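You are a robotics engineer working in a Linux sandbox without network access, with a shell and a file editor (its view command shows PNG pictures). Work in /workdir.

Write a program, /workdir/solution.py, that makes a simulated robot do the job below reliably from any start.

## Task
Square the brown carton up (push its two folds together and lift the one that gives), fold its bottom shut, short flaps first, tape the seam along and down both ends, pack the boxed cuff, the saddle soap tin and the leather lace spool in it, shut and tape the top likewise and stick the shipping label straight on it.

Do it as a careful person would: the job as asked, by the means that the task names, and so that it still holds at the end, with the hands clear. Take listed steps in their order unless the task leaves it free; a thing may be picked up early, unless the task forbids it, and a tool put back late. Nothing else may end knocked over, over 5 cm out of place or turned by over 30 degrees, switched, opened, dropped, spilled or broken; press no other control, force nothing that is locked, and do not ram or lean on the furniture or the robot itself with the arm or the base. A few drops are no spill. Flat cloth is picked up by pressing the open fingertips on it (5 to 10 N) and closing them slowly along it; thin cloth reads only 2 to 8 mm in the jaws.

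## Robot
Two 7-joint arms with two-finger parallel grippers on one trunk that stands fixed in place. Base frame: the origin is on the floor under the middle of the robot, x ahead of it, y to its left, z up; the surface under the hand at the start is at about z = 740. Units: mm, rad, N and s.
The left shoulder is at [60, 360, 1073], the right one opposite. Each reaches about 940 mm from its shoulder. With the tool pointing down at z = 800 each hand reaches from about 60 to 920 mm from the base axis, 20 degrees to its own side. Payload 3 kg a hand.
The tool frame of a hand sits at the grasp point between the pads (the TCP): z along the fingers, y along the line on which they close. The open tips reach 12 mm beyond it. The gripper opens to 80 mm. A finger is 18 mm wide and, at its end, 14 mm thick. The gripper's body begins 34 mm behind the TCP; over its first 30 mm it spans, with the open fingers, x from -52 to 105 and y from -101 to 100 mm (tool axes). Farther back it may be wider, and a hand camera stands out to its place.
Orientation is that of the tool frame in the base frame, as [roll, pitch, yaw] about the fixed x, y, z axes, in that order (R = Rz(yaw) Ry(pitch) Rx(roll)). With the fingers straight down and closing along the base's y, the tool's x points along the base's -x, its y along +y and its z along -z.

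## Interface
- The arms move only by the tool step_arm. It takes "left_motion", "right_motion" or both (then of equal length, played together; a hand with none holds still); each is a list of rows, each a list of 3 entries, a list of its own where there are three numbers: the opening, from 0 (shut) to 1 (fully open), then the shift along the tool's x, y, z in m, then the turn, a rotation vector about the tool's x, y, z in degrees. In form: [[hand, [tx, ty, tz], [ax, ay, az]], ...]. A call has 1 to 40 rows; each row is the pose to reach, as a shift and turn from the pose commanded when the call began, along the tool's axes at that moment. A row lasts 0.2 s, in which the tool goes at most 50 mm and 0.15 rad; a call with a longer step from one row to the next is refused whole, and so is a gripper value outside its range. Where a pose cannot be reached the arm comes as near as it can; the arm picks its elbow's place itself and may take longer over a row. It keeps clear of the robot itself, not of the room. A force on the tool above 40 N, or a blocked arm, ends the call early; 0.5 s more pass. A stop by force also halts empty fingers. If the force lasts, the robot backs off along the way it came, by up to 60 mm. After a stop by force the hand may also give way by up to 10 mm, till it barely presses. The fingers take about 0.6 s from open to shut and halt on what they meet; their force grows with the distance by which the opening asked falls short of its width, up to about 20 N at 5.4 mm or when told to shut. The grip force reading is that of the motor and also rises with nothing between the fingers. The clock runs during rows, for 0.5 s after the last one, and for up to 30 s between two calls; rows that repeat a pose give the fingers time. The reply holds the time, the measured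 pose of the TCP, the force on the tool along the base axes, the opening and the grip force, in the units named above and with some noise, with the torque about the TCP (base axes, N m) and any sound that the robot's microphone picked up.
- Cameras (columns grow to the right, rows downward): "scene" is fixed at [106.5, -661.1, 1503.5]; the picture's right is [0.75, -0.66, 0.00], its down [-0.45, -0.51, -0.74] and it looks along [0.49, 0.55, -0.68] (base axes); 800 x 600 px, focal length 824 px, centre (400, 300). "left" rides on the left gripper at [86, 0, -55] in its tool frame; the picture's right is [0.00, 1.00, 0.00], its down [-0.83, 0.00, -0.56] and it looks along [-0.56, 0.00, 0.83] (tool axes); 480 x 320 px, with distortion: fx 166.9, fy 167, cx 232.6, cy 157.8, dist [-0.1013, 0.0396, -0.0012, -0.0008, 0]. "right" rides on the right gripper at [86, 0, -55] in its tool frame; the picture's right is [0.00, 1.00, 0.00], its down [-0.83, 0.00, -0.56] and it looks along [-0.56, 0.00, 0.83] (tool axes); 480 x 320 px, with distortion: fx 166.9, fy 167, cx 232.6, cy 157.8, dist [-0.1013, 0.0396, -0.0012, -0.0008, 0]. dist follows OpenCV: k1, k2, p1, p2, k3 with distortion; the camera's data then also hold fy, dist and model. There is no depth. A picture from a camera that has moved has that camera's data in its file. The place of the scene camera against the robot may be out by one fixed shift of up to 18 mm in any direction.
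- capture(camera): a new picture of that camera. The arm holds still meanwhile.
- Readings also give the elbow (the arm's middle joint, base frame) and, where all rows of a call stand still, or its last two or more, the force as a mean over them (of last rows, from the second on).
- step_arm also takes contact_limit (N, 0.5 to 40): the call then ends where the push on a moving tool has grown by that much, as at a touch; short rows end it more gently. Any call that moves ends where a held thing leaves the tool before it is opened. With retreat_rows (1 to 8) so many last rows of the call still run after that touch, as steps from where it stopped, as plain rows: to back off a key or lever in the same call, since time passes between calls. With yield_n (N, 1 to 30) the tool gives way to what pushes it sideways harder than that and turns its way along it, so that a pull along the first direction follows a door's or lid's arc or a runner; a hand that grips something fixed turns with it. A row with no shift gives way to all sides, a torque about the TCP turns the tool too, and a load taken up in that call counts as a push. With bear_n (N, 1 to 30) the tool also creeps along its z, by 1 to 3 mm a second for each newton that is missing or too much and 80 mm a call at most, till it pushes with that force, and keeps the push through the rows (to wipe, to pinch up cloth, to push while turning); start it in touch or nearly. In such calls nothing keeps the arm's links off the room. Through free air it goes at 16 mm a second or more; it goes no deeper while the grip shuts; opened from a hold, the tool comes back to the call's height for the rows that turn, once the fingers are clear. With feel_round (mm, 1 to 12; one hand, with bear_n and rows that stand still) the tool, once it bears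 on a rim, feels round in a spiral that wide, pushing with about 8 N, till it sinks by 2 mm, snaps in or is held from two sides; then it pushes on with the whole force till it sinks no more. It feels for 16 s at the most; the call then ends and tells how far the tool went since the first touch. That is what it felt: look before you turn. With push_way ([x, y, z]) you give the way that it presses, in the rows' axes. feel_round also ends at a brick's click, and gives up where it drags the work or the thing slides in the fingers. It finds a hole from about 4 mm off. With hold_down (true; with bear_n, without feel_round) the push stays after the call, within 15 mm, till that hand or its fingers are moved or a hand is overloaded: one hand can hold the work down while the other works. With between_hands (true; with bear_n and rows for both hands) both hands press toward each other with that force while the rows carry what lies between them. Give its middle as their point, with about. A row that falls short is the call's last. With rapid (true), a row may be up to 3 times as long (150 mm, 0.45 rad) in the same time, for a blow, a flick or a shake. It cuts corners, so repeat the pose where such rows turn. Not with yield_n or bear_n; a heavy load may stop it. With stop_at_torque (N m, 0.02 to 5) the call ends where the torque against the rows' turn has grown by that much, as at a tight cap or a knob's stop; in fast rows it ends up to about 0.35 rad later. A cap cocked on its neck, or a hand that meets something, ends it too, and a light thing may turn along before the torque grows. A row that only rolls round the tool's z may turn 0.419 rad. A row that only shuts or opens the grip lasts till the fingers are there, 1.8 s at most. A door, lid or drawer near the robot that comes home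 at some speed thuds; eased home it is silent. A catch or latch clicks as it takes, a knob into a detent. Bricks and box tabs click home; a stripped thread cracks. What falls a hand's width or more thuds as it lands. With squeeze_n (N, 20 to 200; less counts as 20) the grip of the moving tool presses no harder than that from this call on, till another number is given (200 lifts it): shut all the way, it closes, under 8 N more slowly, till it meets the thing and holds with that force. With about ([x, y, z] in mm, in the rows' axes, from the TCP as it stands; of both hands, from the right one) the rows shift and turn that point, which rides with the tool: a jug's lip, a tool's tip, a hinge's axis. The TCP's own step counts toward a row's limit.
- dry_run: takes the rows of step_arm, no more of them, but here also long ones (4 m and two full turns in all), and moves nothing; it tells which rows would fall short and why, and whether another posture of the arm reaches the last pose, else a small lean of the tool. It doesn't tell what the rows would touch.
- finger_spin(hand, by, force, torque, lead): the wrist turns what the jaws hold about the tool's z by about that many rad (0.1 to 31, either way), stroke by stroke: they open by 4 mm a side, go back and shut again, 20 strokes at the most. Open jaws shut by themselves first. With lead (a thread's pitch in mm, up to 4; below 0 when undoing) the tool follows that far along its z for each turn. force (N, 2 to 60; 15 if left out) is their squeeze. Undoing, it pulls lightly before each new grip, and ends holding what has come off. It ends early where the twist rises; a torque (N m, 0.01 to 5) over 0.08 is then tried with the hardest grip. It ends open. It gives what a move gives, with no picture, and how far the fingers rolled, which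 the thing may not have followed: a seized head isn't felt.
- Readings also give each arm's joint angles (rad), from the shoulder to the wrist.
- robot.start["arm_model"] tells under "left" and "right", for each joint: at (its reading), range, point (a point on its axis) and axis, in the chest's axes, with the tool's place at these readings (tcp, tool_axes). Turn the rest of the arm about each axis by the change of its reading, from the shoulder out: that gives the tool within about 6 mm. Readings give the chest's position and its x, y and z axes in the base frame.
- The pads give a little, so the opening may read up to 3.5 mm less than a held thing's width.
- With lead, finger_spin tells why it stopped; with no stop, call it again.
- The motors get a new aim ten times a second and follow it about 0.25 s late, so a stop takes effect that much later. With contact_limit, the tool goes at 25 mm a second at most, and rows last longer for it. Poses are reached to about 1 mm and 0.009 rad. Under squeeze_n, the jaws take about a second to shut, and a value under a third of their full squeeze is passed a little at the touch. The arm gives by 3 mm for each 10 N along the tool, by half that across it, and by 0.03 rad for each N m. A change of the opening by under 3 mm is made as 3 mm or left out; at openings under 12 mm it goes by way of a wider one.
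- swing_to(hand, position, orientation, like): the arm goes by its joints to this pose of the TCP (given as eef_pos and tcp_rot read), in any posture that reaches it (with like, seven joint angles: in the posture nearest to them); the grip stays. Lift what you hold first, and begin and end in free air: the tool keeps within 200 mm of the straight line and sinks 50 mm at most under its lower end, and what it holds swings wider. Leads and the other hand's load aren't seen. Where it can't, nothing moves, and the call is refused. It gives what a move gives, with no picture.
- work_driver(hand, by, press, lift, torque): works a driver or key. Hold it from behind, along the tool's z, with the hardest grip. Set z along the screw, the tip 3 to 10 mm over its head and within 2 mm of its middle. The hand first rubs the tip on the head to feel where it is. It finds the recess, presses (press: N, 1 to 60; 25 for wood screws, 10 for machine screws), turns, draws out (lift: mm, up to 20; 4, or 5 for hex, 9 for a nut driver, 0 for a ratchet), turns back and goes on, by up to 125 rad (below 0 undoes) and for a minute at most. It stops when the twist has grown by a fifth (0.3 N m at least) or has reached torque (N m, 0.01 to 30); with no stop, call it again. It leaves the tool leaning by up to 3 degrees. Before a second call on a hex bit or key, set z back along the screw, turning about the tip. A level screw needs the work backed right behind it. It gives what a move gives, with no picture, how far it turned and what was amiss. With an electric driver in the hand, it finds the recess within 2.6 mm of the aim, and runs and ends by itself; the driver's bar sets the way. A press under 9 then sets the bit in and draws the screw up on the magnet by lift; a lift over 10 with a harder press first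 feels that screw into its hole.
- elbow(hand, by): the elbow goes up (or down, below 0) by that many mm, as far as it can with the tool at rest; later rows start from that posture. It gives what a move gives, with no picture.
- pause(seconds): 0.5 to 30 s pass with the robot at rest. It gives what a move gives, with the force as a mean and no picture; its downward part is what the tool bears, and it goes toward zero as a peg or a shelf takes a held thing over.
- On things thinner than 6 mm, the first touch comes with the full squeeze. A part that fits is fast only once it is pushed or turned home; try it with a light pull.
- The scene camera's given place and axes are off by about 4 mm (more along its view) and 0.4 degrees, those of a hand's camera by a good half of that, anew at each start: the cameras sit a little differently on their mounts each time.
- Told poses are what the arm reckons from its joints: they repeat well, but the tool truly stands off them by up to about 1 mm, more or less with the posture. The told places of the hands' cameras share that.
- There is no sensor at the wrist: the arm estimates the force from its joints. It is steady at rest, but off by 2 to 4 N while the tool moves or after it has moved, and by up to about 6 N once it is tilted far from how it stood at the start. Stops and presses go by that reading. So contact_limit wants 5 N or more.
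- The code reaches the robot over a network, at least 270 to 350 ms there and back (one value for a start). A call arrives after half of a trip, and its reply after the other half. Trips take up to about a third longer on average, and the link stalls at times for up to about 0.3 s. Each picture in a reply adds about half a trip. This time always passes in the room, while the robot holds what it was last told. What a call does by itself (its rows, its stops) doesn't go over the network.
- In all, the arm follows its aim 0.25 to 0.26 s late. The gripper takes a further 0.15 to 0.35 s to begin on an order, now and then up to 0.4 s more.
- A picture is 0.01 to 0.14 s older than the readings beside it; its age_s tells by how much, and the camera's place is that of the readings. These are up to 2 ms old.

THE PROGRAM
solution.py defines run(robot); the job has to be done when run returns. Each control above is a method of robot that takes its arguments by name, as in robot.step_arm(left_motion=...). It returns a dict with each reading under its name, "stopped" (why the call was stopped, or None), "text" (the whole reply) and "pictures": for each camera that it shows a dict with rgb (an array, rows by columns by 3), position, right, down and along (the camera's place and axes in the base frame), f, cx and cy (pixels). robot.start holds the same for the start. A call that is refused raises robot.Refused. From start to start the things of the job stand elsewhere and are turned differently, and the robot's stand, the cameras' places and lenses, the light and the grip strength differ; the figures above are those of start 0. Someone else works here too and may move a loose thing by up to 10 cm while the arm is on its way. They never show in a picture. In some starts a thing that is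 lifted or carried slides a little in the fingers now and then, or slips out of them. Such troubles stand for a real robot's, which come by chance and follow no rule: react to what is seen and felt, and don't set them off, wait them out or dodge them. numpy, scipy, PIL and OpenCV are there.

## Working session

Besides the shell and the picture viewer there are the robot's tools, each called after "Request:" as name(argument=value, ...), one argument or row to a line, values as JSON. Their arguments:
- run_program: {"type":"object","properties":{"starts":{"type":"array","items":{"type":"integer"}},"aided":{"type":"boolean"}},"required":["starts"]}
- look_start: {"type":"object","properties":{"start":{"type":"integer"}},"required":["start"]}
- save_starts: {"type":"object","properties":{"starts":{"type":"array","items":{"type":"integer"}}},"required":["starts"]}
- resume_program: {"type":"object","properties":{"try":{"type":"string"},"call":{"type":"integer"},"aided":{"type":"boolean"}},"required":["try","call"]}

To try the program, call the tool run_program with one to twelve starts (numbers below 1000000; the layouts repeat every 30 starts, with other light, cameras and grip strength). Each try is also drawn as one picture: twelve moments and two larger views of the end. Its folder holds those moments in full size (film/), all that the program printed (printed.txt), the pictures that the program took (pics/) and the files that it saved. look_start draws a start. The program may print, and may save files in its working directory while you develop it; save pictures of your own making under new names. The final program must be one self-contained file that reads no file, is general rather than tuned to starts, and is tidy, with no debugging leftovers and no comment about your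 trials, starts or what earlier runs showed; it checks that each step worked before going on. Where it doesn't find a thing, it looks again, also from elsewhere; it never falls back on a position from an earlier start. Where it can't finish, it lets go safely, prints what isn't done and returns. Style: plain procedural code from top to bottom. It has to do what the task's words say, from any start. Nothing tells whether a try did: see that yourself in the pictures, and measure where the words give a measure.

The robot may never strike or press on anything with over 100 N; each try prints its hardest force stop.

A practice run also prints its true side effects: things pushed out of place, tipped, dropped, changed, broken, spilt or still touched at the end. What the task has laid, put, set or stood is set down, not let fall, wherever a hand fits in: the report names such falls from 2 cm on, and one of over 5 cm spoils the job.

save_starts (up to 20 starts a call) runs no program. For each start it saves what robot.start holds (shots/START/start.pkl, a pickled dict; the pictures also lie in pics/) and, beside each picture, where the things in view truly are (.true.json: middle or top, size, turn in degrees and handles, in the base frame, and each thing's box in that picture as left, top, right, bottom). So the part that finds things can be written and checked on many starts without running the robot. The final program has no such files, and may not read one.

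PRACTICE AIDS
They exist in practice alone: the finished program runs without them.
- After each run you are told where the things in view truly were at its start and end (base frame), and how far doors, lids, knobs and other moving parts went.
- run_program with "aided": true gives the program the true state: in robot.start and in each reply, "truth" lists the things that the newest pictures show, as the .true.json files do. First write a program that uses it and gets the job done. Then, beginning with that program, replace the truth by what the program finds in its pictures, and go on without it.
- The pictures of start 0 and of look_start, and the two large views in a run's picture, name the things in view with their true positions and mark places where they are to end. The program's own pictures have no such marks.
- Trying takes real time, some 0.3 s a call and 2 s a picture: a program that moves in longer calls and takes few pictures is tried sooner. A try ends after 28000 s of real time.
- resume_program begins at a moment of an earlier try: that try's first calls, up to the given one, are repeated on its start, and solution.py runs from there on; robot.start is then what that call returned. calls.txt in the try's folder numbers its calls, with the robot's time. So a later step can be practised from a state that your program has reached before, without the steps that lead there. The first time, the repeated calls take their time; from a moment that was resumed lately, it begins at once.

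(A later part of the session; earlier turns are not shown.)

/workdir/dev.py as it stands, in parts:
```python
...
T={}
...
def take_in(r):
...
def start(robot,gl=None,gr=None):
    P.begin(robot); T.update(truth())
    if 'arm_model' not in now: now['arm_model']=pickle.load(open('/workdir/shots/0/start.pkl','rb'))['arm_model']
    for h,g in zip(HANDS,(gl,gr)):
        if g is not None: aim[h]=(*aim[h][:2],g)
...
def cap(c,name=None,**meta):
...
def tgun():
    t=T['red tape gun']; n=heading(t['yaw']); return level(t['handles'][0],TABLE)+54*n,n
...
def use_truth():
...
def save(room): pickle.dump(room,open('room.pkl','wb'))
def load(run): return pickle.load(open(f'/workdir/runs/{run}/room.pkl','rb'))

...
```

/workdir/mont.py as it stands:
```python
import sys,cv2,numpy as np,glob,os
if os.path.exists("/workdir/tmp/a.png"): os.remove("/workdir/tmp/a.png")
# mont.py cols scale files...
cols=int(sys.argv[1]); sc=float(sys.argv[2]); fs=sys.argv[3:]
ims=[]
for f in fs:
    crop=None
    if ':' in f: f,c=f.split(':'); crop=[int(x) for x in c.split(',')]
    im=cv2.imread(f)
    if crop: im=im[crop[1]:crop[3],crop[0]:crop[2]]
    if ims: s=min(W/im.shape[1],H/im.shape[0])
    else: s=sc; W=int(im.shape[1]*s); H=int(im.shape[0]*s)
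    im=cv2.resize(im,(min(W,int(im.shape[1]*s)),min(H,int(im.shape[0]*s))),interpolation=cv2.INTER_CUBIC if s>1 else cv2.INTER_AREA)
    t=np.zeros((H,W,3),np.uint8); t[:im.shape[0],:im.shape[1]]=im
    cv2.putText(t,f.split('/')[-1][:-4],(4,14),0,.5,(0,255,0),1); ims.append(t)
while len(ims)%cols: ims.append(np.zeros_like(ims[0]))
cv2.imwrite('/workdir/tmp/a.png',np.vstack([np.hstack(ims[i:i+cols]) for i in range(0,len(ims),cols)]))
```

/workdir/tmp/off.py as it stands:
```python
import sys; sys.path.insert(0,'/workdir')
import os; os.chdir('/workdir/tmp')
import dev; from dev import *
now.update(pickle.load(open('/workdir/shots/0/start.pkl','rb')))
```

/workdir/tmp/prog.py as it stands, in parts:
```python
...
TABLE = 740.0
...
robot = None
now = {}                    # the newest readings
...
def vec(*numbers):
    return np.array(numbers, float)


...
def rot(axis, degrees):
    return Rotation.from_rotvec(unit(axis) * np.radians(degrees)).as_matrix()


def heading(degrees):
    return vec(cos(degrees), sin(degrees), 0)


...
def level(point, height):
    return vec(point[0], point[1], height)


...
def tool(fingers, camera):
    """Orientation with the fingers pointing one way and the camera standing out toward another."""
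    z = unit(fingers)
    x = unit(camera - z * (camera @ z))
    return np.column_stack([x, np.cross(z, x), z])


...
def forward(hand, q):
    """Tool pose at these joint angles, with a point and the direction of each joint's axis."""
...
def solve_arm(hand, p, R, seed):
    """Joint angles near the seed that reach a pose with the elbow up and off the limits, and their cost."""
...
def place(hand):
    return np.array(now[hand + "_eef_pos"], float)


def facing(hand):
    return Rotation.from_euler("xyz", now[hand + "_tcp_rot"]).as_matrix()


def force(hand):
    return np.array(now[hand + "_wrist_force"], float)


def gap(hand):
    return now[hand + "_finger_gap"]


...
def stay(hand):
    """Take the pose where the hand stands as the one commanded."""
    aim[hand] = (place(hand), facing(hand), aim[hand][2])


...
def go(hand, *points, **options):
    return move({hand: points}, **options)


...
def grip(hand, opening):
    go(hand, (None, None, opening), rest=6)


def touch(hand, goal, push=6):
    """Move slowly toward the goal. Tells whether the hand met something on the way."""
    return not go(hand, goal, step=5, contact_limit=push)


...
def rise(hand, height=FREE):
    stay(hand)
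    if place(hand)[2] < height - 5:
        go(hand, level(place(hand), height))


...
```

```bash
cd /workdir; tail -4 runs/065_start1/log.txt | cut -c1-200; tail -12 runs/065_start1/calls.txt | tr '\n' ';'; echo; cat runs/065_start5/log.txt | cut -c1-170; tail -10 runs/065_start21/log.txt | cut -c1-170; python mont.py 4 0.75 $(ls runs/065_start1/v*gun*.png | head -3) $(ls runs/065_start12/v*gun*.png | head -1) runs/065_start5/v*{_label,peeled,over,labelled}.png runs/065_start21/v*{_label,peeled,over,labelled}.png
```

```text
[250] box standing: [490. 120.] off [ 21. -43.] yaw -90 (-91) z=866.0 bbf=0 bw=90 fbf=0 lbf=0 ltf=0 lw=90 rbf=0 rw=90 
[303] box short flaps in: [489. 121.] off [-0.  0.] yaw -90 (-90) z=866.0 bbf=0 btf=0 bw=90 fbf=0 lbf=94 lw=90 rbf=92 rw=90 
[333] box short flaps in: [488. 120.] off [-2. -0.] yaw 0 (-0) z=866.0 bbf=-0 btf=0 bw=93 fbf=0 lbf=94 lw=87 rbf=92 rw=87 
[366] box half shut: [488. 120.] off [0. 0.] yaw -0 (0) z=866.0 bbf=46 btf=0 bw=93 fbf=45 ftf=1 lbf=94 lw=87 rbf=92 rw=87 
195 403.4 s step_arm;196 403.7 s capture;197 405.1 s step_arm;198 408.1 s step_arm;199 409.6 s step_arm;200 410.8 s step_arm;201 412.0 s swing_to;202 413.5 s step_arm;203 413.9 s capture;204 415.4 s step_arm;205 418.4 s step_arm;206 419.8 s step_arm;
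spot [490. 120. 740.]
cleared 98.6
flat [519.  98. 740.] 23.0
flat [469. 130. 740.] -35.0
flat [470. 129. 740.] -90.0
flat [496. 131. 740.] -89.0
[235] open: L e=[1, 7, 1] F=[-1, 13, -2] R e=[2, -2, 6] F=[0, -8, 13] 
[272] box lying: [496. 209.] off [2. 3.] yaw -88 (-89) z=818.5 bbf=0 btf=0 bw=88 lbf=0 ltf=0 lw=92 rbf=-0 rtf=0 
[319] box standing: [490. 120.] off [ -3. -44.] yaw -90 (-88) z=866.0 bbf=0 btf=1 bw=90 fbf=0 lbf=0 lw=90 rbf=-0 rw=90 
[370] box short flaps in: [488. 120.] off [-2. -0.] yaw -90 (-90) z=866.0 bbf=0 btf=1 bw=91 fbf=0 lbf=94 ltf=0 lw=89 rbf=92 
[400] box short flaps in: [486. 120.] off [-4. -0.] yaw 0 (-0) z=866.0 bbf=-0 btf=1 bw=93 fbf=0 ftf=1 lbf=94 lw=87 rbf=92 
[434] box half shut: [486. 120.] off [0. 1.] yaw 0 (0) z=866.0 bbf=46 btf=1 bw=93 fbf=45 ftf=1 lbf=94 lw=87 rbf=92 
[472] held: L e=[1, -1, 5] F=[0, 0, 13] R e=[0, 0, 0] F=[1, 2, -4] 
[478] far wall: L e=[1, -1, 5] F=[-1, 0, 14] R e=[3, -1, 1] F=[6, 2, -5] rip
[480] up: L e=[1, -1, 5] F=[-1, 1, 14] R e=[2, -1, 1] F=[6, 1, -5] rip
[485] on top: L e=[1, -1, 5] F=[0, 0, 13] R e=[0, 0, 3] F=[2, 1, 3] rip, rip
[498] seam: L e=[1, 0, 0] F=[-2, 1, -2] R e=[1, 1, 3] F=[3, 2, 5] rip, rip, rip, rip
[509] near wall: L e=[3, 0, 7] F=[0, 0, 16] R e=[-4, 1, 0] F=[-10, 0, -1] rip, rip, rip
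[513] cut: L e=[3, 0, 7] F=[-1, 0, 17] R e=[0, 1, 0] F=[1, 0, -5] snap
[544] box shut: [486. 123.] off [1. 2.] yaw 1 (0) z=866.0 bbf=90 bw=93 fbf=90 ftf=0 lbf=93 lw=87 rbf=92 
[549] box bottom up: [486. 123.] off [0. 0.] yaw 1 (1) z=866.0 bbf=90 btf=2 bw=93 fbf=90 lbf=93 lw=87 rbf=92 
[598] box on its end: [522. 121.] off [36. -2.] yaw -1 (1) z=848.5 bbf=90 btf=1 bw=93 fbf=90 ftf=0 lbf=92 ltf=0 lw=87 
[643] box upright: [490. 120.] off [-32.  -2.] yaw -1 (-1) z=792.0 btf=1 bw=92 ftf=0 ltf=0 lw=88 rtf=0 
[683] box spread: [490. 120.] off [-0.  0.] yaw -1 (-1) z=792.0 btf=-38 bw=92 fbf=90 ftf=-38 lbf=91 ltf=0 lw=88 rtf=0 rw=88 
[714] in: L e=[-1, 0, -1] F=[-1, 0, 0] R e=[0, 0, 0] F=[2, 1, -2] 
[715] down 0.5: L e=[0, 0, 0] F=[-2, -1, -2] R e=[0, 0, 0] F=[2, 0, -1] 
[752] in: L e=[2, -1, 0] F=[-2, 0, -2] R e=[0, 1, 0] F=[-1, 2, -1] 
[753] down 0.1: L e=[0, 0, 0] F=[-2, 0, 0] R e=[0, 0, 0] F=[-1, 2, -1] 
[788] in: L e=[0, 0, 0] F=[2, 1, 3] R e=[0, 0, 0] F=[2, 0, 0] 
[789] down -0.5: L e=[0, 0, 0] F=[2, 0, 4] R e=[0, 0, 0] F=[2, 0, 0] 
[803] box packed: [491. 121.] off [1. 1.] yaw -1 (-1) z=792.0 btf=-38 bw=92 fbf=90 ftf=-38 lbf=91 ltf=-1 lw=88 rtf=-1 rw=88 
[('boxed cuff', [490.0, 110.0, 762.0], 0), ('saddle soap tin', [491.0, 79.0, 793.0], 0), ('leather lace spool', [490.0, 137.0, 798.0], 0)]
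[834] box packed: [490. 120.] off [ 0. -0.] yaw -90 (-90) z=792.0 bbf=90 btf=-38 bw=92 ftf=-38 ltf=-1 lw=88 rbf=90 rtf=-1 rw=88 
[886] box short flaps in: [490. 120.] off [-1.  0.] yaw -89 (-90) z=792.0 bbf=90 btf=-38 bw=92 ftf=-38 lbf=90 ltf=90 lw=88 rbf=90 rtf=92 
[917] box short flaps in: [492. 121.] off [2. 1.] yaw 0 (-0) z=792.0 bbf=90 btf=-38 bw=92 fbf=90 ftf=-38 lbf=90 ltf=90 lw=88 rtf=92 
[952] box half shut: [492. 121.] off [0. 0.] yaw 1 (0) z=792.0 bbf=90 btf=45 bw=92 fbf=90 ftf=44 lbf=90 ltf=90 lw=88 rtf=92 
[990] held: L e=[0, 0, 4] F=[0, 1, 10] R e=[0, 0, 0] F=[0, 0, -5] 
[996] far wall: L e=[0, 0, 4] F=[-1, -1, 10] R e=[3, -2, 2] F=[7, 0, -4] rip
[998] up: L e=[0, 0, 4] F=[-2, -1, 11] R e=[3, -2, 1] F=[7, 3, -5] rip
[1003] on top: L e=[0, 0, 4] F=[-1, -1, 10] R e=[0, 0, 1] F=[2, 2, 1] rip, rip
[1016] seam: L e=[0, 0, 0] F=[-3, -1, -2] R e=[1, 1, 1] F=[-2, 0, 4] rip, rip, rip, rip
[1027] near wall: L e=[2, 0, 6] F=[-1, -1, 12] R e=[-3, 1, -1] F=[-9, 1, 0] rip, rip, rip
[1031] cut: L e=[2, 0, 6] F=[-2, -1, 13] R e=[1, 1, -1] F=[1, 1, -4] snap
[1064] box shut: [492. 124.] off [1. 3.] yaw 1 (1) z=792.0 btf=90 bw=92 ftf=90 lbf=90 ltf=90 lw=88 rtf=92 rw=88 
[1086] label pinched roll 15: L e=[0, -1, 0] F=[1, -1, 1] R e=[0, 0, 0] F=[3, 0, -2] 
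[[562.0, 95.0, 949.0], -80.0, 23, [927.0, 971.0]]
[1117] laid: L e=[1, 0, 6] F=[-8, -1, 15] R e=[-1, 1, 0] F=[0, 3, 0] 
[1134] press: L e=[-1, 1, 0] F=[-2, 0, -2] R e=[0, 0, 0] F=[2, 2, 0] 
[1138] press: L e=[-1, 1, 0] F=[-3, 0, -2] R e=[0, 0, 0] F=[1, 1, 1] 
[1141] press: L e=[-1, 1, 0] F=[-3, 0, -2] R e=[0, 0, 0] F=[4, 1, 0] 
[1145] press: L e=[-1, 1, 0] F=[-3, 0, -2] R e=[0, 0, 0] F=[0, 2, 0] 
[1161] box labelled: [493. 125.] off [0. 1.] yaw 1 (1) z=792.0 btf=90 bw=92 fbf=90 ftf=90 lbf=90 ltf=90 lw=88 rtf=92 rw=88 
[[411.0, -409.0, 1074.0], -164.0, 25, [1051.0, 1098.0]]
[1103] box shut: [492. 122.] off [0. 2.] yaw 1 (1) z=792.0 bbf=90 btf=90 bw=92 fbf=90 ftf=90 lbf=90 ltf=91 lw=88 rtf=93 rw=88 
[1126] label pinched roll -15: L e=[-1, 0, -1] F=[2, -1, 1] R e=[-1, -1, 0] F=[1, 0, 0] 
[[562.0, 88.0, 951.0], -94.0, 21, [930.0, 972.0]]
[1158] laid: L e=[0, 0, 7] F=[-2, -2, 19] R e=[0, 0, 0] F=[-1, 0, 0] 
[1175] press: L e=[0, 0, 0] F=[4, -2, -1] R e=[0, 0, 0] F=[1, 0, 2] 
[1179] press: L e=[0, 0, 0] F=[2, -2, 0] R e=[0, 0, 0] F=[-1, -1, -1] 
[1182] press: L e=[-1, 0, 0] F=[3, -2, 0] R e=[0, 0, 0] F=[0, 0, 2] 
[1186] press: L e=[-1, 0, 0] F=[3, -2, 0] R e=[0, 0, 0] F=[0, 2, 2] 
[1202] box labelled: [492. 122.] off [0. 0.] yaw 1 (1) z=792.0 bbf=90 btf=90 bw=92 fbf=90 ftf=90 lbf=90 ltf=91 lw=88 rtf=93 rw=88 
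[[393.0, -414.0, 1071.0], 174.0, 27, [1048.0, 1094.0]]
```

View /workdir/tmp/a.png

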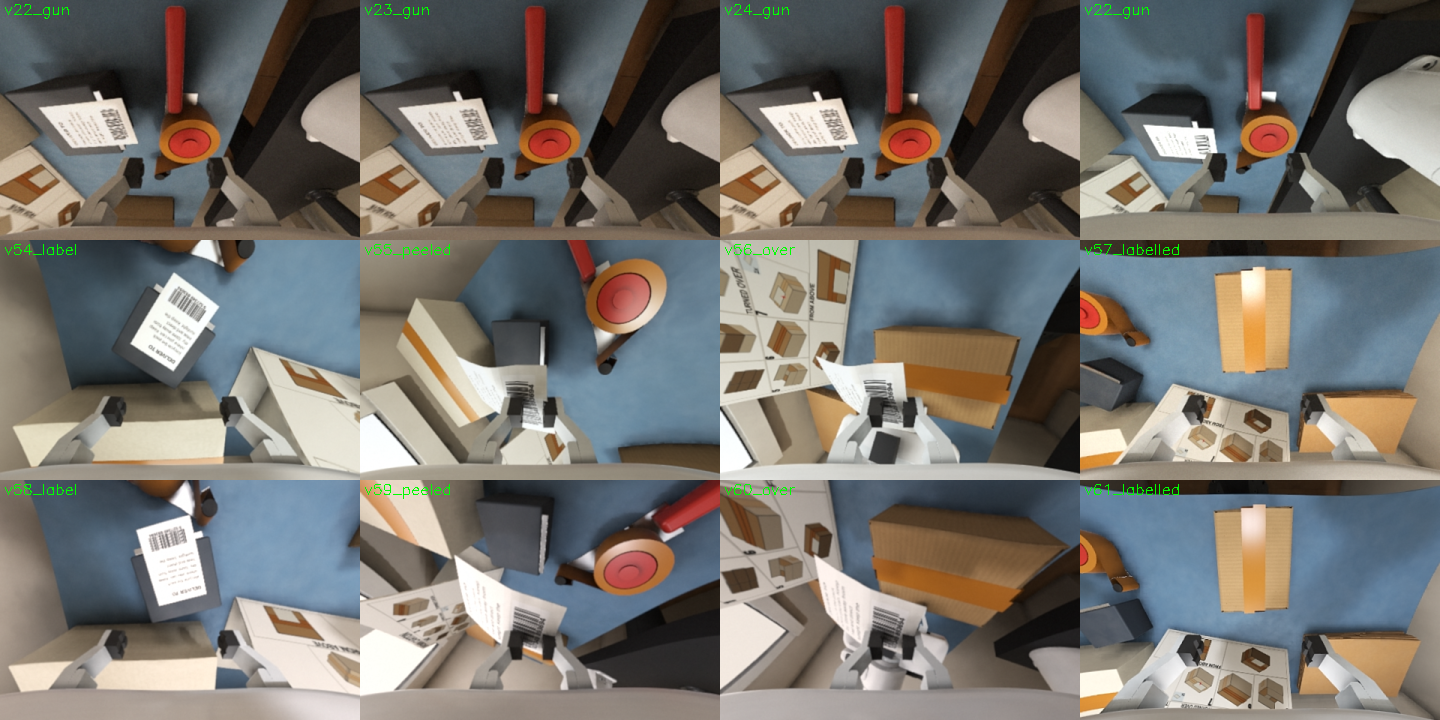

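```bash
cd /workdir; grep -n '!!' runs/065_start12/printed.txt | head -3 | cut -c1-260; ls runs/065_start12/film; python mont.py 2 0.9 runs/065_start12/film/11*.png runs/065_start12/v03*.png; cd tmp; cat > t.py <<'E'
from off import *
np.set_printoptions(precision=2,suppress=True,linewidth=200)
for g,yaw in((vec(336,-364,769),96),(vec(318,-303,769),91),(vec(339,-409,769),74),(vec(357,-421,769),90),(vec(399,-369,769),93)):
  n=heading(yaw)
  for roll in (-12,0,15):
    R=rot(n,-roll)@tool(-Z,-n)
    poses=[(g+130*Z,R),(g,R)]
    s=''
    for q5 in (0,-1.7,1.7):
        q,c=solve_arm('right',*poses[1],vec(0,.2,0,2.1,q5,.8,0.0)); s+=f' {c:.2f} {q} {forward("right",q)[2][3].round()}'
    print(g[:2],roll,R[:,2],s)
E
python t.py
```

```text
1:!! [156] ['touch:232', 'square_up:434'] stopped in row 3 (left hand): the force on the tool passed its limit at 40 N (the readings are from after the  []
2:!! [391] ['take_gun:651', 'tape_seam:695'] stopped in row 3 (right hand): the arm was blocked (forearm on something outside); the commanded pose is now t []
3:!! [393] ['take_gun:656', 'tape_seam:695'] stopped in row 2 (right hand): the arm was blocked; the commanded pose is now the measured one ["right hand out of reach, approached as far as the arm can: row 2 (row 2: the arm would meet the robot's body; short by
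00_0s.png
01_19s.png
02_37s.png
03_64s.png
04_92s.png
05_117s.png
06_141s.png
07_190s.png
08_236s.png
09_304s.png
10_357s.png
11_437s.png
[ 336. -364.] -12 [-0.21 -0.02 -0.98]  0.17 [-0.17  0.18  0.11  2.92 -0.21  0.26 -1.52] [ 196. -374. 1370.] 0.17 [-0.18  0.18  0.12  2.92 -0.22  0.26 -1.52] [ 196. -375. 1370.] 0.17 [-0.14  0.18  0.08  2.92 -0.19  0.26 -1.54] [ 196. -371. 1370.]
[ 336. -364.] 0 [ 0.  0. -1.]  0.12 [-0.49  0.26  0.14  2.88 -1.4   0.04 -0.62] [ 206. -424. 1358.] 0.12 [-0.49  0.26  0.15  2.88 -1.4   0.04 -0.62] [ 206. -424. 1358.] 0.12 [ 0.46  0.26 -0.15  2.88  1.4   0.04 -2.76] [ 208. -300. 1358.]
[ 336. -364.] 15 [ 0.26  0.03 -0.97]  0.14 [-1.    0.36  0.66  2.77 -2.56  0.17  0.49] [ 195. -476. 1346.] 0.14 [-1.    0.36  0.66  2.77 -2.56  0.17  0.49] [ 195. -476. 1346.] 1.34 [-0.79  0.51  0.85  3.04  0.64 -0.58 -2.33] [ 245. -460. 1323.]
[ 318. -303.] -12 [-0.21 -0.   -0.98]  0.20 [ 0.48  0.17 -0.19  2.95  0.38  0.25 -1.67] [ 185. -311. 1371.] 0.20 [ 0.46  0.17 -0.17  2.95  0.36  0.24 -1.65] [ 185. -313. 1371.] 0.20 [ 0.48  0.17 -0.18  2.95  0.37  0.25 -1.66] [ 185. -312. 1371.]
[ 318. -303.] 0 [ 0.  0. -1.]  0.13 [-0.18  0.25  0.06  2.88 -1.51  0.01 -0.2 ] [ 217. -384. 1358.] 0.13 [-0.18  0.25  0.06  2.88 -1.51  0.01 -0.2 ] [ 217. -384. 1358.] 0.13 [ 0.61  0.25 -0.05  2.88  1.51  0.01 -2.54] [ 192. -272. 1358.]
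[ 318. -303.] 15 [ 0.26  0.   -0.97]  0.11 [-0.41  0.26  0.42  2.8  -2.57  0.18  0.96] [ 214. -390. 1359.] 0.11 [-0.41  0.26  0.42  2.8  -2.57  0.18  0.96] [ 214. -390. 1359.] 1.93 [ 1.13  0.55 -0.97  3.04 -0.74 -0.58 -0.6 ] [ 209. -203. 1318.]
[ 339. -409.] -12 [-0.2   0.06 -0.98]  0.15 [-0.08  0.18 -0.06  2.9   0.15  0.27 -1.59] [ 198. -376. 1369.] 0.15 [-0.08  0.18 -0.06  2.9   0.15  0.27 -1.59] [ 198. -377. 1369.] 0.15 [-0.06  0.18 -0.08  2.9   0.17  0.27 -1.6 ] [ 198. -375. 1369.]
[ 339. -409.] 0 [ 0.  0. -1.]  0.12 [-0.68  0.26  0.19  2.87 -1.34  0.05 -0.45] [ 194. -449. 1357.] 0.12 [-0.68  0.26  0.19  2.87 -1.34  0.05 -0.45] [ 194. -448. 1357.] 0.12 [ 0.33  0.26 -0.19  2.87  1.34  0.05 -2.48] [ 216. -322. 1357.]
[ 339. -409.] 15 [ 0.25 -0.07 -0.97]  0.08 [-0.85  0.3   0.45  2.75 -2.55  0.16  0.82] [ 195. -459. 1354.] 0.08 [-0.85  0.3   0.45  2.75 -2.55  0.16  0.82] [ 195. -459. 1354.] 1.00 [-0.68  0.44  0.64  3.04  0.58 -0.58 -1.94] [ 243. -444. 1330.]
[ 357. -421.] -12 [-0.21  0.   -0.98]  0.09 [-0.32  0.21  0.08  2.85 -0.22  0.3  -1.58] [ 201. -399. 1365.] 0.09 [-0.31  0.21  0.08  2.85 -0.22  0.3  -1.59] [ 201. -399. 1365.] 0.09 [-0.3   0.21  0.07  2.85 -0.22  0.3  -1.59] [ 201. -398. 1365.]
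[ 357. -421.] 0 [ 0.  0. -1.]  0.10 [-0.75  0.28  0.26  2.84 -1.19  0.08 -0.88] [ 193. -455. 1355.] 0.10 [-0.75  0.28  0.26  2.84 -1.19  0.08 -0.88] [ 193. -455. 1355.] 0.10 [ 0.34  0.28 -0.26  2.84  1.19  0.08 -2.66] [ 220. -325. 1356.]
[ 357. -421.] 15 [ 0.26 -0.   -0.97]  0.07 [-1.08  0.38  0.57  2.69 -2.52  0.12  0.38] [ 185. -500. 1340.] 0.07 [-1.08  0.38  0.57  2.69 -2.52  0.12  0.38] [ 185. -500. 1340.] 0.57 [-0.21  0.36 -0.09  3.04 -0.22 -0.51 -1.66] [ 242. -407. 1340.]
[ 399. -369.] -12 [-0.21 -0.01 -0.98]  0.02 [-0.04  0.26  0.01  2.74 -0.06  0.35 -1.6 ] [ 219. -366. 1358.] 0.02 [-0.04  0.26  0.01  2.74 -0.06  0.35 -1.6 ] [ 220. -366. 1358.] 0.02 [-0.04  0.26  0.01  2.74 -0.06  0.35 -1.6 ] [ 220. -365. 1358.]
[ 399. -369.] 0 [ 0.  0. -1.]  0.06 [-0.54  0.3   0.29  2.79 -0.91  0.11 -0.97] [ 217. -425. 1352.] 0.06 [-0.54  0.3   0.29  2.79 -0.91  0.11 -0.97] [ 217. -425. 1352.] 0.06 [ 0.48  0.3  -0.29  2.79  0.91  0.11 -2.33] [ 220. -302. 1352.]
[ 399. -369.] 15 [ 0.26  0.01 -0.97]  0.34 [-0.05  0.36 -0.01  2.96 -0.08 -0.43 -1.61] [ 248. -370. 1340.] 0.02 [-0.58  0.38  0.33  2.58 -2.49  0.06  0.57] [ 232. -441. 1338.] 0.34 [-0.06  0.36 -0.    2.96 -0.07 -0.43 -1.61] [ 248. -371. 1340.]
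```

View /workdir/tmp/a.png

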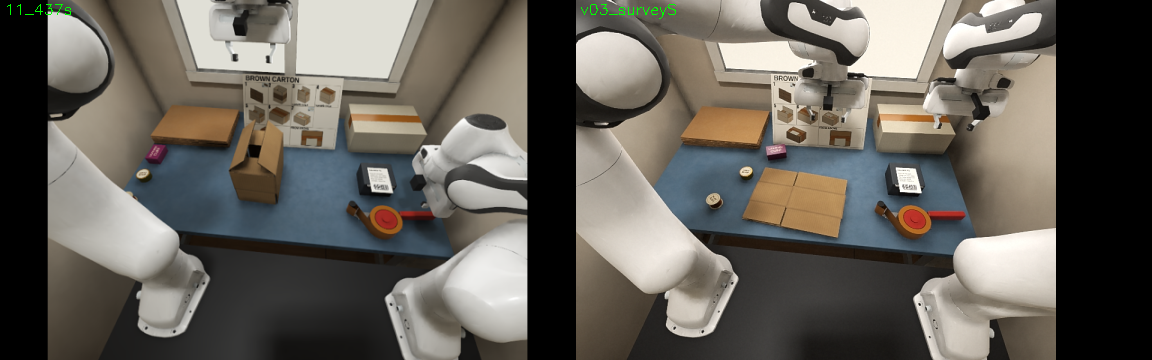

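```bash
cd /workdir; awk '($2>140 && $2<165)||($2>378 && $2<392)' runs/065_start12/calls.txt | tr '\n' ';'; head -8 runs/065_start12/log.txt | cut -c1-160;  awk '($2>360 && $2<375)' runs/065_start1/calls.txt | tr '\n' ';'
cat > solution.py <<'E'
import sys; sys.path.insert(0,'/workdir')
import dev; from dev import *
np.set_printoptions(precision=2,suppress=True,linewidth=200)
def run(robot):
    start(robot); use_truth(); room=load('065_start12'); save(room)
    g,n=room['gun']
    for roll in (15,22):
        R=rot(n,-roll)@tool(-Z,-n); p=level(g,TABLE+29)
        q,c=solve_arm('right',p+130*Z,R,vec(-.5,.3,.4,2.7,-2.5,.2,.6)); print(q,c)
        rise('right')
        dev.take_in(robot.swing_to(hand='right',position=(p+200*Z).tolist(),like=q.tolist(),orientation=Rotation.from_matrix(R).as_euler('xyz').tolist())); stay('right')
        for h in (200,130,55,0):
            go('right',(p+h*Z,R,.65),step=15,rest=1); print(h,vec(*now['right_joint angles']),now['right_elbow'],force('right'))
        cap('scene','s'); grip('right',0); print(gap('right'),force('right'),place('right')-p)
        for h in (30,130,270):
            go('right',p+h*Z,step=15,rest=1); print(h,vec(*now['right_joint angles']),now['right_elbow'],force('right'),gap('right'))
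        cap('right','r'); t=T['red tape gun']; print(facing('right').T@(vec(*t['handles'][0])-place('right')),facing('right').T@(vec(*t['centre'])-place('right')))
        go('right',p+40*Z,step=20); touch('right',p,5); print(place('right')-p); grip('right',.65); go('right',p+130*Z); cap('right','r'); print(T['red tape gun']); g,n=tgun()
E
```

```text
74 141.1 s step_arm;75 141.5 s capture;76 145.6 s swing_to;77 147.8 s step_arm;78 150.4 s swing_to;79 152.3 s step_arm;80 154.5 s step_arm;81 156.0 s step_arm;82 157.9 s step_arm;83 159.7 s step_arm;84 160.8 s step_arm;85 162.9 s step_arm;167 379.8 s swing_to;168 381.1 s step_arm;169 381.5 s capture;170 383.5 s step_arm;171 383.9 s capture;172 387.5 s swing_to;173 389.4 s step_arm;174 391.3 s step_arm;175 391.7 s capture;spot [463. 170. 740.]
cleared 99.0
flat [372. 127. 740.] -97.0
flat [394. 179. 740.] -91.0
!! ['touch:232', 'square_up:434']
[171] open: L e=[1, 6, 0] F=[0, 16, 0] R e=[1, -3, 6] F=[-2, -11, 13] 
[212] box lying: [398. 252.] off [ 2. -2.] yaw -91 (-91) z=819.0 bbf=0 btf=0 bw=88 lbf=0 ltf=0 lw=92 rbf=0 rtf=0 rw=92 
[263] box standing: [464. 169.] off [ 33. -42.] yaw -90 (-91) z=866.0 bbf=0 bw=91 fbf=0 lbf=0 ltf=0 lw=89 rbf=0 rw=89 
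166 360.1 s step_arm;167 362.4 s swing_to;168 363.6 s step_arm;169 364.1 s capture;170 365.9 s step_arm;171 366.3 s capture;172 369.7 s swing_to;173 371.6 s step_arm;174 373.0 s step_arm;175 373.5 s capture;176 374.9 s step_arm;
```

Request:
resume_program(
  try="065_start12",
  call=171,
  aided=true,
)

```text
start 12: the program ran to its end; ended at 451 s after 33 calls; force stops 1, the hardest at 40 N; side effects: none; picture: runs/066_start12/film.png
truly, at the start (base frame, mm): brown carton middle [381.0, 202.0, 742.0], turned -97.0 degrees; boxed cuff middle [598.0, 256.0, 758.0], turned -72.0 degrees; brown carton inside top [337.0, 207.0, 818.0], turned -97.0 degrees; saddle soap tin middle [469.0, 357.0, 753.0], turned -92.0 degrees; leather lace spool middle [321.0, 435.0, 758.0], turned 46.0 degrees; shipping label middle [455.0, -283.0, 815.0], turned -88.0 degrees; brown carton back top flap middle [452.0, 43.0, 751.0], turned to 0.0 degrees (shut 90.0, open 0.0); brown carton front top flap middle [469.0, 192.0, 742.0], turned to 0.0 degrees (shut 90.0, open 0.0); brown carton back wall middle [364.0, 53.0, 751.0], turned to 178.0 degrees (shut 90.0, open 0.0); brown carton left top flap middle [469.0, 222.0, 748.0], turned to 0.0 degrees (shut 90.0, open 0.0); carton leaflet middle [760.0, 79.0, 873.0], turned -89.0 degrees; brown carton left wall middle [384.0, 232.0, 748.0], turned to 2.0 degrees (shut 90.0, open 0.0); brown carton back bottom flap middle [276.0, 63.0, 751.0], turned to 0.0 degrees (shut 90.0, open 0.0); brown carton front bottom flap middle [293.0, 212.0, 742.0], turned to 0.0 degrees (shut 90.0, open 0.0); brown carton left bottom flap middle [300.0, 241.0, 748.0], turned to 0.0 degrees (shut 90.0, open 0.0);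 card bundle middle [740.0, 525.0, 761.0], turned -90.0 degrees
truly, at the end (base frame, mm): brown carton middle [458.0, 94.0, 866.0], turned 0.0 degrees; boxed cuff middle [544.0, 655.0, 758.0], turned 0.0 degrees; brown carton inside top [458.0, 170.0, 911.0], turned 0.0 degrees; saddle soap tin middle [425.0, 657.0, 753.0], turned -77.0 degrees; leather lace spool middle [306.0, 659.0, 758.0], turned 47.0 degrees; shipping label middle [455.0, -283.0, 815.0], turned -88.0 degrees; red tape gun middle [327.0, -327.0, 769.0], turned 84.0 degrees; label feeder middle [481.0, -283.0, 777.0], turned -88.0 degrees; brown carton back bottom flap middle [464.0, 219.0, 943.0], turned to 47.6 degrees (shut 90.0, open 0.0); brown carton front bottom flap middle [458.0, 120.0, 944.0], turned to 44.4 degrees (shut 90.0, open 0.0); brown carton right bottom flap middle [530.0, 172.0, 912.0], turned to 92.4 degrees (shut 90.0, open 0.0); brown carton left bottom flap middle [392.0, 169.0, 911.0], turned to 93.4 degrees (shut 90.0, open 0.0); brown carton right wall middle [568.0, 171.0, 866.0], turned to 87.4 degrees (shut 90.0, open 0.0); brown carton left wall middle [354.0, 171.0, 866.0], turned to 87.4 degrees (shut 90.0, open 0.0); brown carton right top flap middle [568.0, 170.0, 782.0], turned to 0.0 degrees (shut 90.0, open 0.0); taped parcel middle [770.0, -340.0, 800.0], turned -87.0 degrees
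truly, parts that move: brown carton back top flap turns from 90 (shut) to 0 (open) degrees: 0 at the start, 0 to 0.6 on the way, 0.6 at the end; brown carton front top flap turns from 90 (shut) to 0 (open) degrees: 0 at the start, 0 to 0.5 on the way, 0.5 at the end; brown carton back wall turns from 90 (shut) to 0 (open) degrees: 178 at the start, 45 to 178 on the way, 92.6 at the end; brown carton left top flap turns from 90 (shut) to 0 (open) degrees: 0 at the start, 0 to 0 on the way, -0 at the end; brown carton left wall turns from 90 (shut) to 0 (open) degrees: 2 at the start, 2 to 135 on the way, 87.4 at the end; brown carton back bottom flap turns from 90 (shut) to 0 (open) degrees: 0 at the start, -0.1 to 82.2 on the way, 47.6 at the end; brown carton front bottom flap turns from 90 (shut) to 0 (open) degrees: 0 at the start, 0 to 77.2 on the way, 44.4 at the end; brown carton left bottom flap turns from 90 (shut) to 0 (open) degrees: 0 at the start, 0 to 153.7 on the way, 93.4 at the end
 by 7.0 mm and 0.0 rad)']
{'name': 'red tape gun', 'centre': [327.0, -327.0, 769.0], 'size': [307.0, 125.0, 58.0], 'yaw': 84.0, 'tilt': 0, 'foot_top_z': [740.0, 798.0], 'handles': [[335.0, -422.0, 769.0]]}
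[-0.5  -0.28  0.25  2.86 -2.51 -0.21  0.83] 0.12016931660520026
!! [419] ['rise:247'] None ['right hand out of reach, approached as far as the arm can: row 1 (row 1: joint 1, 5 at its end (1 is at the shoulder); short by 31.0 mm and 0.0 rad)']
200 [-0.74 -0.52  0.46  2.8  -2.5  -0.51  0.86] [16.0, -269.9, 1384.2] [-1.6 -1.9 -0.4]
130 [-0.54 -0.3   0.24  2.9  -2.38 -0.21  0.65] [55.8, -335.0, 1399.1] [-1.3 -0.7 -0.6]
!! [430] [] None ['right hand out of reach, approached as far as the arm can: row 5 (row 5: joint 5 at its end (1 is at the shoulder); short by 6.0 mm and 0.0 rad)']
55 [ 0.87 -0.03 -0.99  2.83 -2.86  0.06  1.27] [135.9, -377.0, 1390.1] [-0.9 -0.8  0.5]
!! [431] [] None ['right hand out of reach, approached as far as the arm can: row 1 (row 1: joint 5 at its end (1 is at the shoulder); short by 11.0 mm and 0.0 rad)']
0 [ 1.12 -0.03 -1.25  2.83 -2.86  0.07  1.26] [138.1, -379.1, 1390.1] [-1.2 -1.1  0.3]
0.0 [-1.2 -1.1  0.2] [ 0.26  0.5  59.3 ]
!! [436] [] None ["right hand out of reach, approached as far as the arm can: row 1 (row 1: the arm would meet the robot's body; short by 14.0 mm and 0.0 rad)"]
30 [ 1.15 -0.02 -1.26  2.83 -2.88  0.07  1.29] [139.1, -376.1, 1389.1] [-0.8 -1.2  0.1] 0.0
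130 [-0.79 -0.37  0.4   3.   -1.96 -0.26  0.16] [52.9, -307.1, 1395.1] [-2.7  1.3 -1.7] 0.0
!! [441] [] None ['right hand out of reach, approached as far as the arm can: row 9 (row 9: joint 5, 6 at its end (1 is at the shoulder); short by 16.0 mm and 0.0 rad)']
270 [-0.42 -0.53  0.27  2.7  -2.86 -0.57  1.31] [-15.1, -303.1, 1386.1] [-1.8 -0.2 -1.8] 0.0
[ 52.98  92.74 221.8 ] [-40.64 109.29 214.64]
!! [445] [] None ['right hand out of reach, approached as far as the arm can: row 10 (row 10: joint 5 at its end (1 is at the shoulder); short by 6.0 mm and 0.0 rad)']
!! [446] ['touch:232'] None ['right hand out of reach, approached as far as the arm can: row 2 (row 2: joint 5 at its end (1 is at the shoulder); short by 4.0 mm and 0.0 rad)']
[-0.54  0.7  58.3 ]
!! [451] [] stopped in row 2 (right hand): the arm was blocked (arm near the robot's body); the commanded pose is now the  []
{'name': 'red tape gun', 'centre': [327.0, -327.0, 769.0], 'size': [307.0, 125.0, 58.0], 'yaw': 84.0, 'tilt': 0, 'foot_top_z': [740.0, 798.0], 'handles': [[335.0, -422.0, 769.0]]}
```

```bash
cd /workdir; ls; wc -l src/*.py dev.py; cat src/1_base.py
```

```text
__pycache__
dev.py
kin.py
last.sh
lib.py
mont.py
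pics
runs
shots
solution.py
src
start0
tmp
viz.py
  276 src/1_base.py
  567 src/3_job.py
  127 dev.py
  970 total
"""Square, fold, tape, pack, shut and label a carton with two arms. Lengths in mm, angles in degrees."""
import itertools

import cv2
import numpy as np
from scipy.optimize import least_squares
from scipy.spatial.transform import Rotation

X, Y, Z = np.eye(3)
HANDS = ("left", "right")
SIDE = {"left": Y, "right": -Y}
TABLE = 740.0
FREE = TABLE + 340          # height at which a hand passes over everything on the table

# The carton: half length and half width between the middles of its walls, and so on.
HALF_LONG, HALF_WIDE, WALL, FLAP, CARD = 106.7, 76.7, 101.0, 76.0, 3.5
FLAT_LONG, FLAT_WIDE, FLAT_TOP = 360.0, 254.0, TABLE + 11
MID_ON_FLAPS = TABLE + 126  # height of the walls' middle while it stands on open flaps
MID_ON_BOTTOM = TABLE + 53  # the same while it stands on its shut bottom

robot = None
now = {}                    # the newest readings
aim = {}                    # for each hand the place, orientation and opening last commanded
heard = []                  # the sounds picked up so far


class Unfinished(Exception):
    """A step did not work and the job cannot go on."""


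# ---------------------------------------------------------------- geometry

def vec(*numbers):
    return np.array(numbers, float)


def unit(v):
    return np.asarray(v, float) / np.linalg.norm(v)


def sin(degrees):
    return np.sin(np.radians(degrees))


def cos(degrees):
    return np.cos(np.radians(degrees))


def rot(axis, degrees):
    return Rotation.from_rotvec(unit(axis) * np.radians(degrees)).as_matrix()


def heading(degrees):
    return vec(cos(degrees), sin(degrees), 0)


def yaw_of(direction):
    return np.degrees(np.arctan2(direction[1], direction[0]))


def wrap(degrees, period=360):
    return (degrees + period / 2) % period - period / 2


def level(point, height):
    return vec(point[0], point[1], height)


def apart(a, b):
    """Distance as seen from above."""
    return np.hypot(a[0] - b[0], a[1] - b[1])


def tool(fingers, camera):
    """Orientation with the fingers pointing one way and the camera standing out toward another."""
    z = unit(fingers)
    x = unit(camera - z * (camera @ z))
    return np.column_stack([x, np.cross(z, x), z])


DOWN = tool(-Z, -X)


# ---------------------------------------------------------------- arm postures

def forward(hand, q):
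    """Tool pose at these joint angles, with a point and the direction of each joint's axis."""
    model = now["arm_model"][hand]
    R, shift, points, axes = np.eye(3), np.array(now["chest position"], float), [], []
    for angle, rest, point, axis in zip(q, model["at"], np.array(model["point"]), np.array(model["axis"])):
        points.append(R @ point + shift)
        axes.append(R @ axis)
        step = cv2.Rodrigues(axis * (angle - rest))[0]
        shift, R = shift + R @ (point - step @ point), R @ step
    return R @ model["tcp"] + shift, R @ np.array(model["tool_axes"]).T, np.array(points), np.array(axes)


def solve_arm(hand, p, R, seed):
    """Joint angles near the seed that reach a pose with the elbow up and off the limits, and their cost."""
    low, high = np.array(now["arm_model"][hand]["range"]).T

    def cramp(q):
        return np.maximum(q - high + 0.4, 0) - np.maximum(low + 0.4 - q, 0)

    def residual(q):
        p0, R0 = forward(hand, q)[:2]
        return np.r_[(p0 - p) / 15, 20 * cv2.Rodrigues(R0 @ R.T)[0].ravel(), 2 * cramp(q), 0.6 * q[2]]

    def slope(q):
        p0, _, points, axes = forward(hand, q)
        return np.vstack([np.cross(axes, p0 - points).T / 15, 20 * axes.T,
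                          np.diag(2.0 * (cramp(q) != 0)), 0.6 * np.eye(7)[2]])

    fit = least_squares(residual, np.clip(seed, low + 0.01, high - 0.01), slope, (low, high), max_nfev=40, ftol=1e-3)
    return fit.x, fit.cost


def posture(hand, poses):
    """The joint angles for the first of these poses from which the arm follows all of them most easily."""
    best = (np.inf, None)
    for q5, q7 in itertools.product((0, -1.7, 1.7), (-2.6, -0.8, 1.0)):
        first, worst = solve_arm(hand, *poses[0], vec(0, 0.2, 0, 2.1, q5, 0.8, q7))
        q = first
        for p, R in poses[1:]:
            if worst < best[0]:
                before = q
                q, cost = solve_arm(hand, p, R, q)
                worst = max(worst, cost + max(0, np.abs(q - before).max() - 1.8))
        worst += 0.01 * abs(first[4]) + 0.6 * max(0, abs(first[4]) - 1.9)
        if worst < best[0]:
            best = (worst, first)
    return best


# ---------------------------------------------------------------- moving

def place(hand):
    return np.array(now[hand + "_eef_pos"], float)


def facing(hand):
    return Rotation.from_euler("xyz", now[hand + "_tcp_rot"]).as_matrix()


def force(hand):
    return np.array(now[hand + "_wrist_force"], float)


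def gap(hand):
    return now[hand + "_finger_gap"]


def take_in(reply):
    now.update(reply)
    heard.extend(line for line in reply["text"].splitlines() if "heard" in line)
    return reply


def stay(hand):
    """Take the pose where the hand stands as the one commanded."""
    aim[hand] = (place(hand), facing(hand), aim[hand][2])


def begin(the_robot):
    global robot
    robot = the_robot
    now.update(robot.start)
    for hand in HANDS:
        aim[hand] = (place(hand), facing(hand), min(1.0, gap(hand) / 80))


def rows_through(ways, step, turn):
    """Cut each hand's waypoints (place, orientation, opening; None keeps one) into rows that run together."""
    last = {hand: aim[hand] for hand in ways}
    rows = {hand: [] for hand in ways}
    for i in range(max(map(len, ways.values()))):
        goal, spin, count = {}, {}, 1
        for hand, points in ways.items():
            point = points[min(i, len(points) - 1)]
            point = point if isinstance(point, tuple) else (point,)
            goal[hand] = tuple(old if new is None else new for new, old in itertools.zip_longest(point, last[hand]))
            spin[hand] = Rotation.from_matrix(last[hand][1].T @ goal[hand][1]).as_rotvec()
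            need = max(np.linalg.norm(goal[hand][0] - last[hand][0]) / step, np.linalg.norm(spin[hand]) / turn)
            count = max(count, int(np.ceil(need - 1e-6)))
        for hand in ways:
            (p0, R0, _), (p1, _, opening) = last[hand], goal[hand]
            for share in np.arange(1, count + 1) / count:
                rows[hand].append((p0 + share * (p1 - p0), R0 @ cv2.Rodrigues(share * spin[hand])[0], opening))
        last = goal
    return rows


def move(ways, step=40, turn=0.13, rest=0, **options):
    """Move one or both hands through waypoints. Tells whether they got there without being stopped."""
    rows = rows_through(ways, step, turn)
    rows = {hand: rows[hand] + rows[hand][-1:] * rest for hand in rows}
    for first in range(0, len(rows[next(iter(rows))]), 40):
        motions = {}
        for hand in rows:
            p0, R0, _ = aim[hand]
            motions[hand + "_motion"] = [
                [float(opening), (R0.T @ (p - p0) / 1000).tolist(),
                 Rotation.from_matrix(R0.T @ R).as_rotvec(degrees=True).tolist()]
                for p, R, opening in rows[hand][first:first + 40]]
        reply = take_in(robot.step_arm(**motions, **options))
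        for hand in rows:
            aim[hand] = rows[hand][first:first + 40][-1]
        fell_short = "out of reach" in reply["text"] and any(
            np.linalg.norm(place(hand) - aim[hand][0]) > 12 for hand in rows)
        if reply["stopped"] or fell_short:
            for hand in rows:
                stay(hand)
            return False
    return True


def go(hand, *points, **options):
    return move({hand: points}, **options)


def together(pairs, **options):
    """Move both hands through waypoints given as (left, right) pairs."""
    return move(dict(zip(HANDS, zip(*pairs))), **options)


def grip(hand, opening):
    go(hand, (None, None, opening), rest=6)


def touch(hand, goal, push=6):
    """Move slowly toward the goal. Tells whether the hand met something on the way."""
    return not go(hand, goal, step=5, contact_limit=push)


def wait(seconds):
    take_in(robot.pause(seconds=seconds))


def need(condition, complaint):
    if not condition:
        raise Unfinished(complaint)


def rise(hand, height=FREE):
    stay(hand)
    if place(hand)[2] < height - 5:
        go(hand, level(place(hand), height))


def swing(hand, p, R, then=()):
    """Go through free air to a pose, in a posture that also suits the poses that follow."""
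    q = posture(hand, [(p, R), *then])[1]
    try:
        take_in(robot.swing_to(hand=hand, position=p.tolist(), like=q.tolist(),
                               orientation=Rotation.from_matrix(R).as_euler("xyz").tolist()))
    except robot.Refused:
        pass
    stay(hand)
    if np.linalg.norm(place(hand) - p) > 3 or np.trace(facing(hand).T @ R) < 2.999:
        need(go(hand, (p, R)), f"the {hand} hand could not get to {p.round()}")


def hover(hand, poses, opening=None, height=FREE):
    """Bring the hand over the first of these poses, ready to go through them."""
    rise(hand, height)
    p, R = poses[0][:2]
    swing(hand, level(p, max(height, p[2])), R, [pose[:2] for pose in poses])
    if opening is not None and opening != aim[hand][2]:
        go(hand, (None, None, opening), rest=2)


def park(hand):
    rise(hand)
    swing(hand, vec(400, 0, FREE + 20) + 380 * SIDE[hand], DOWN)
```

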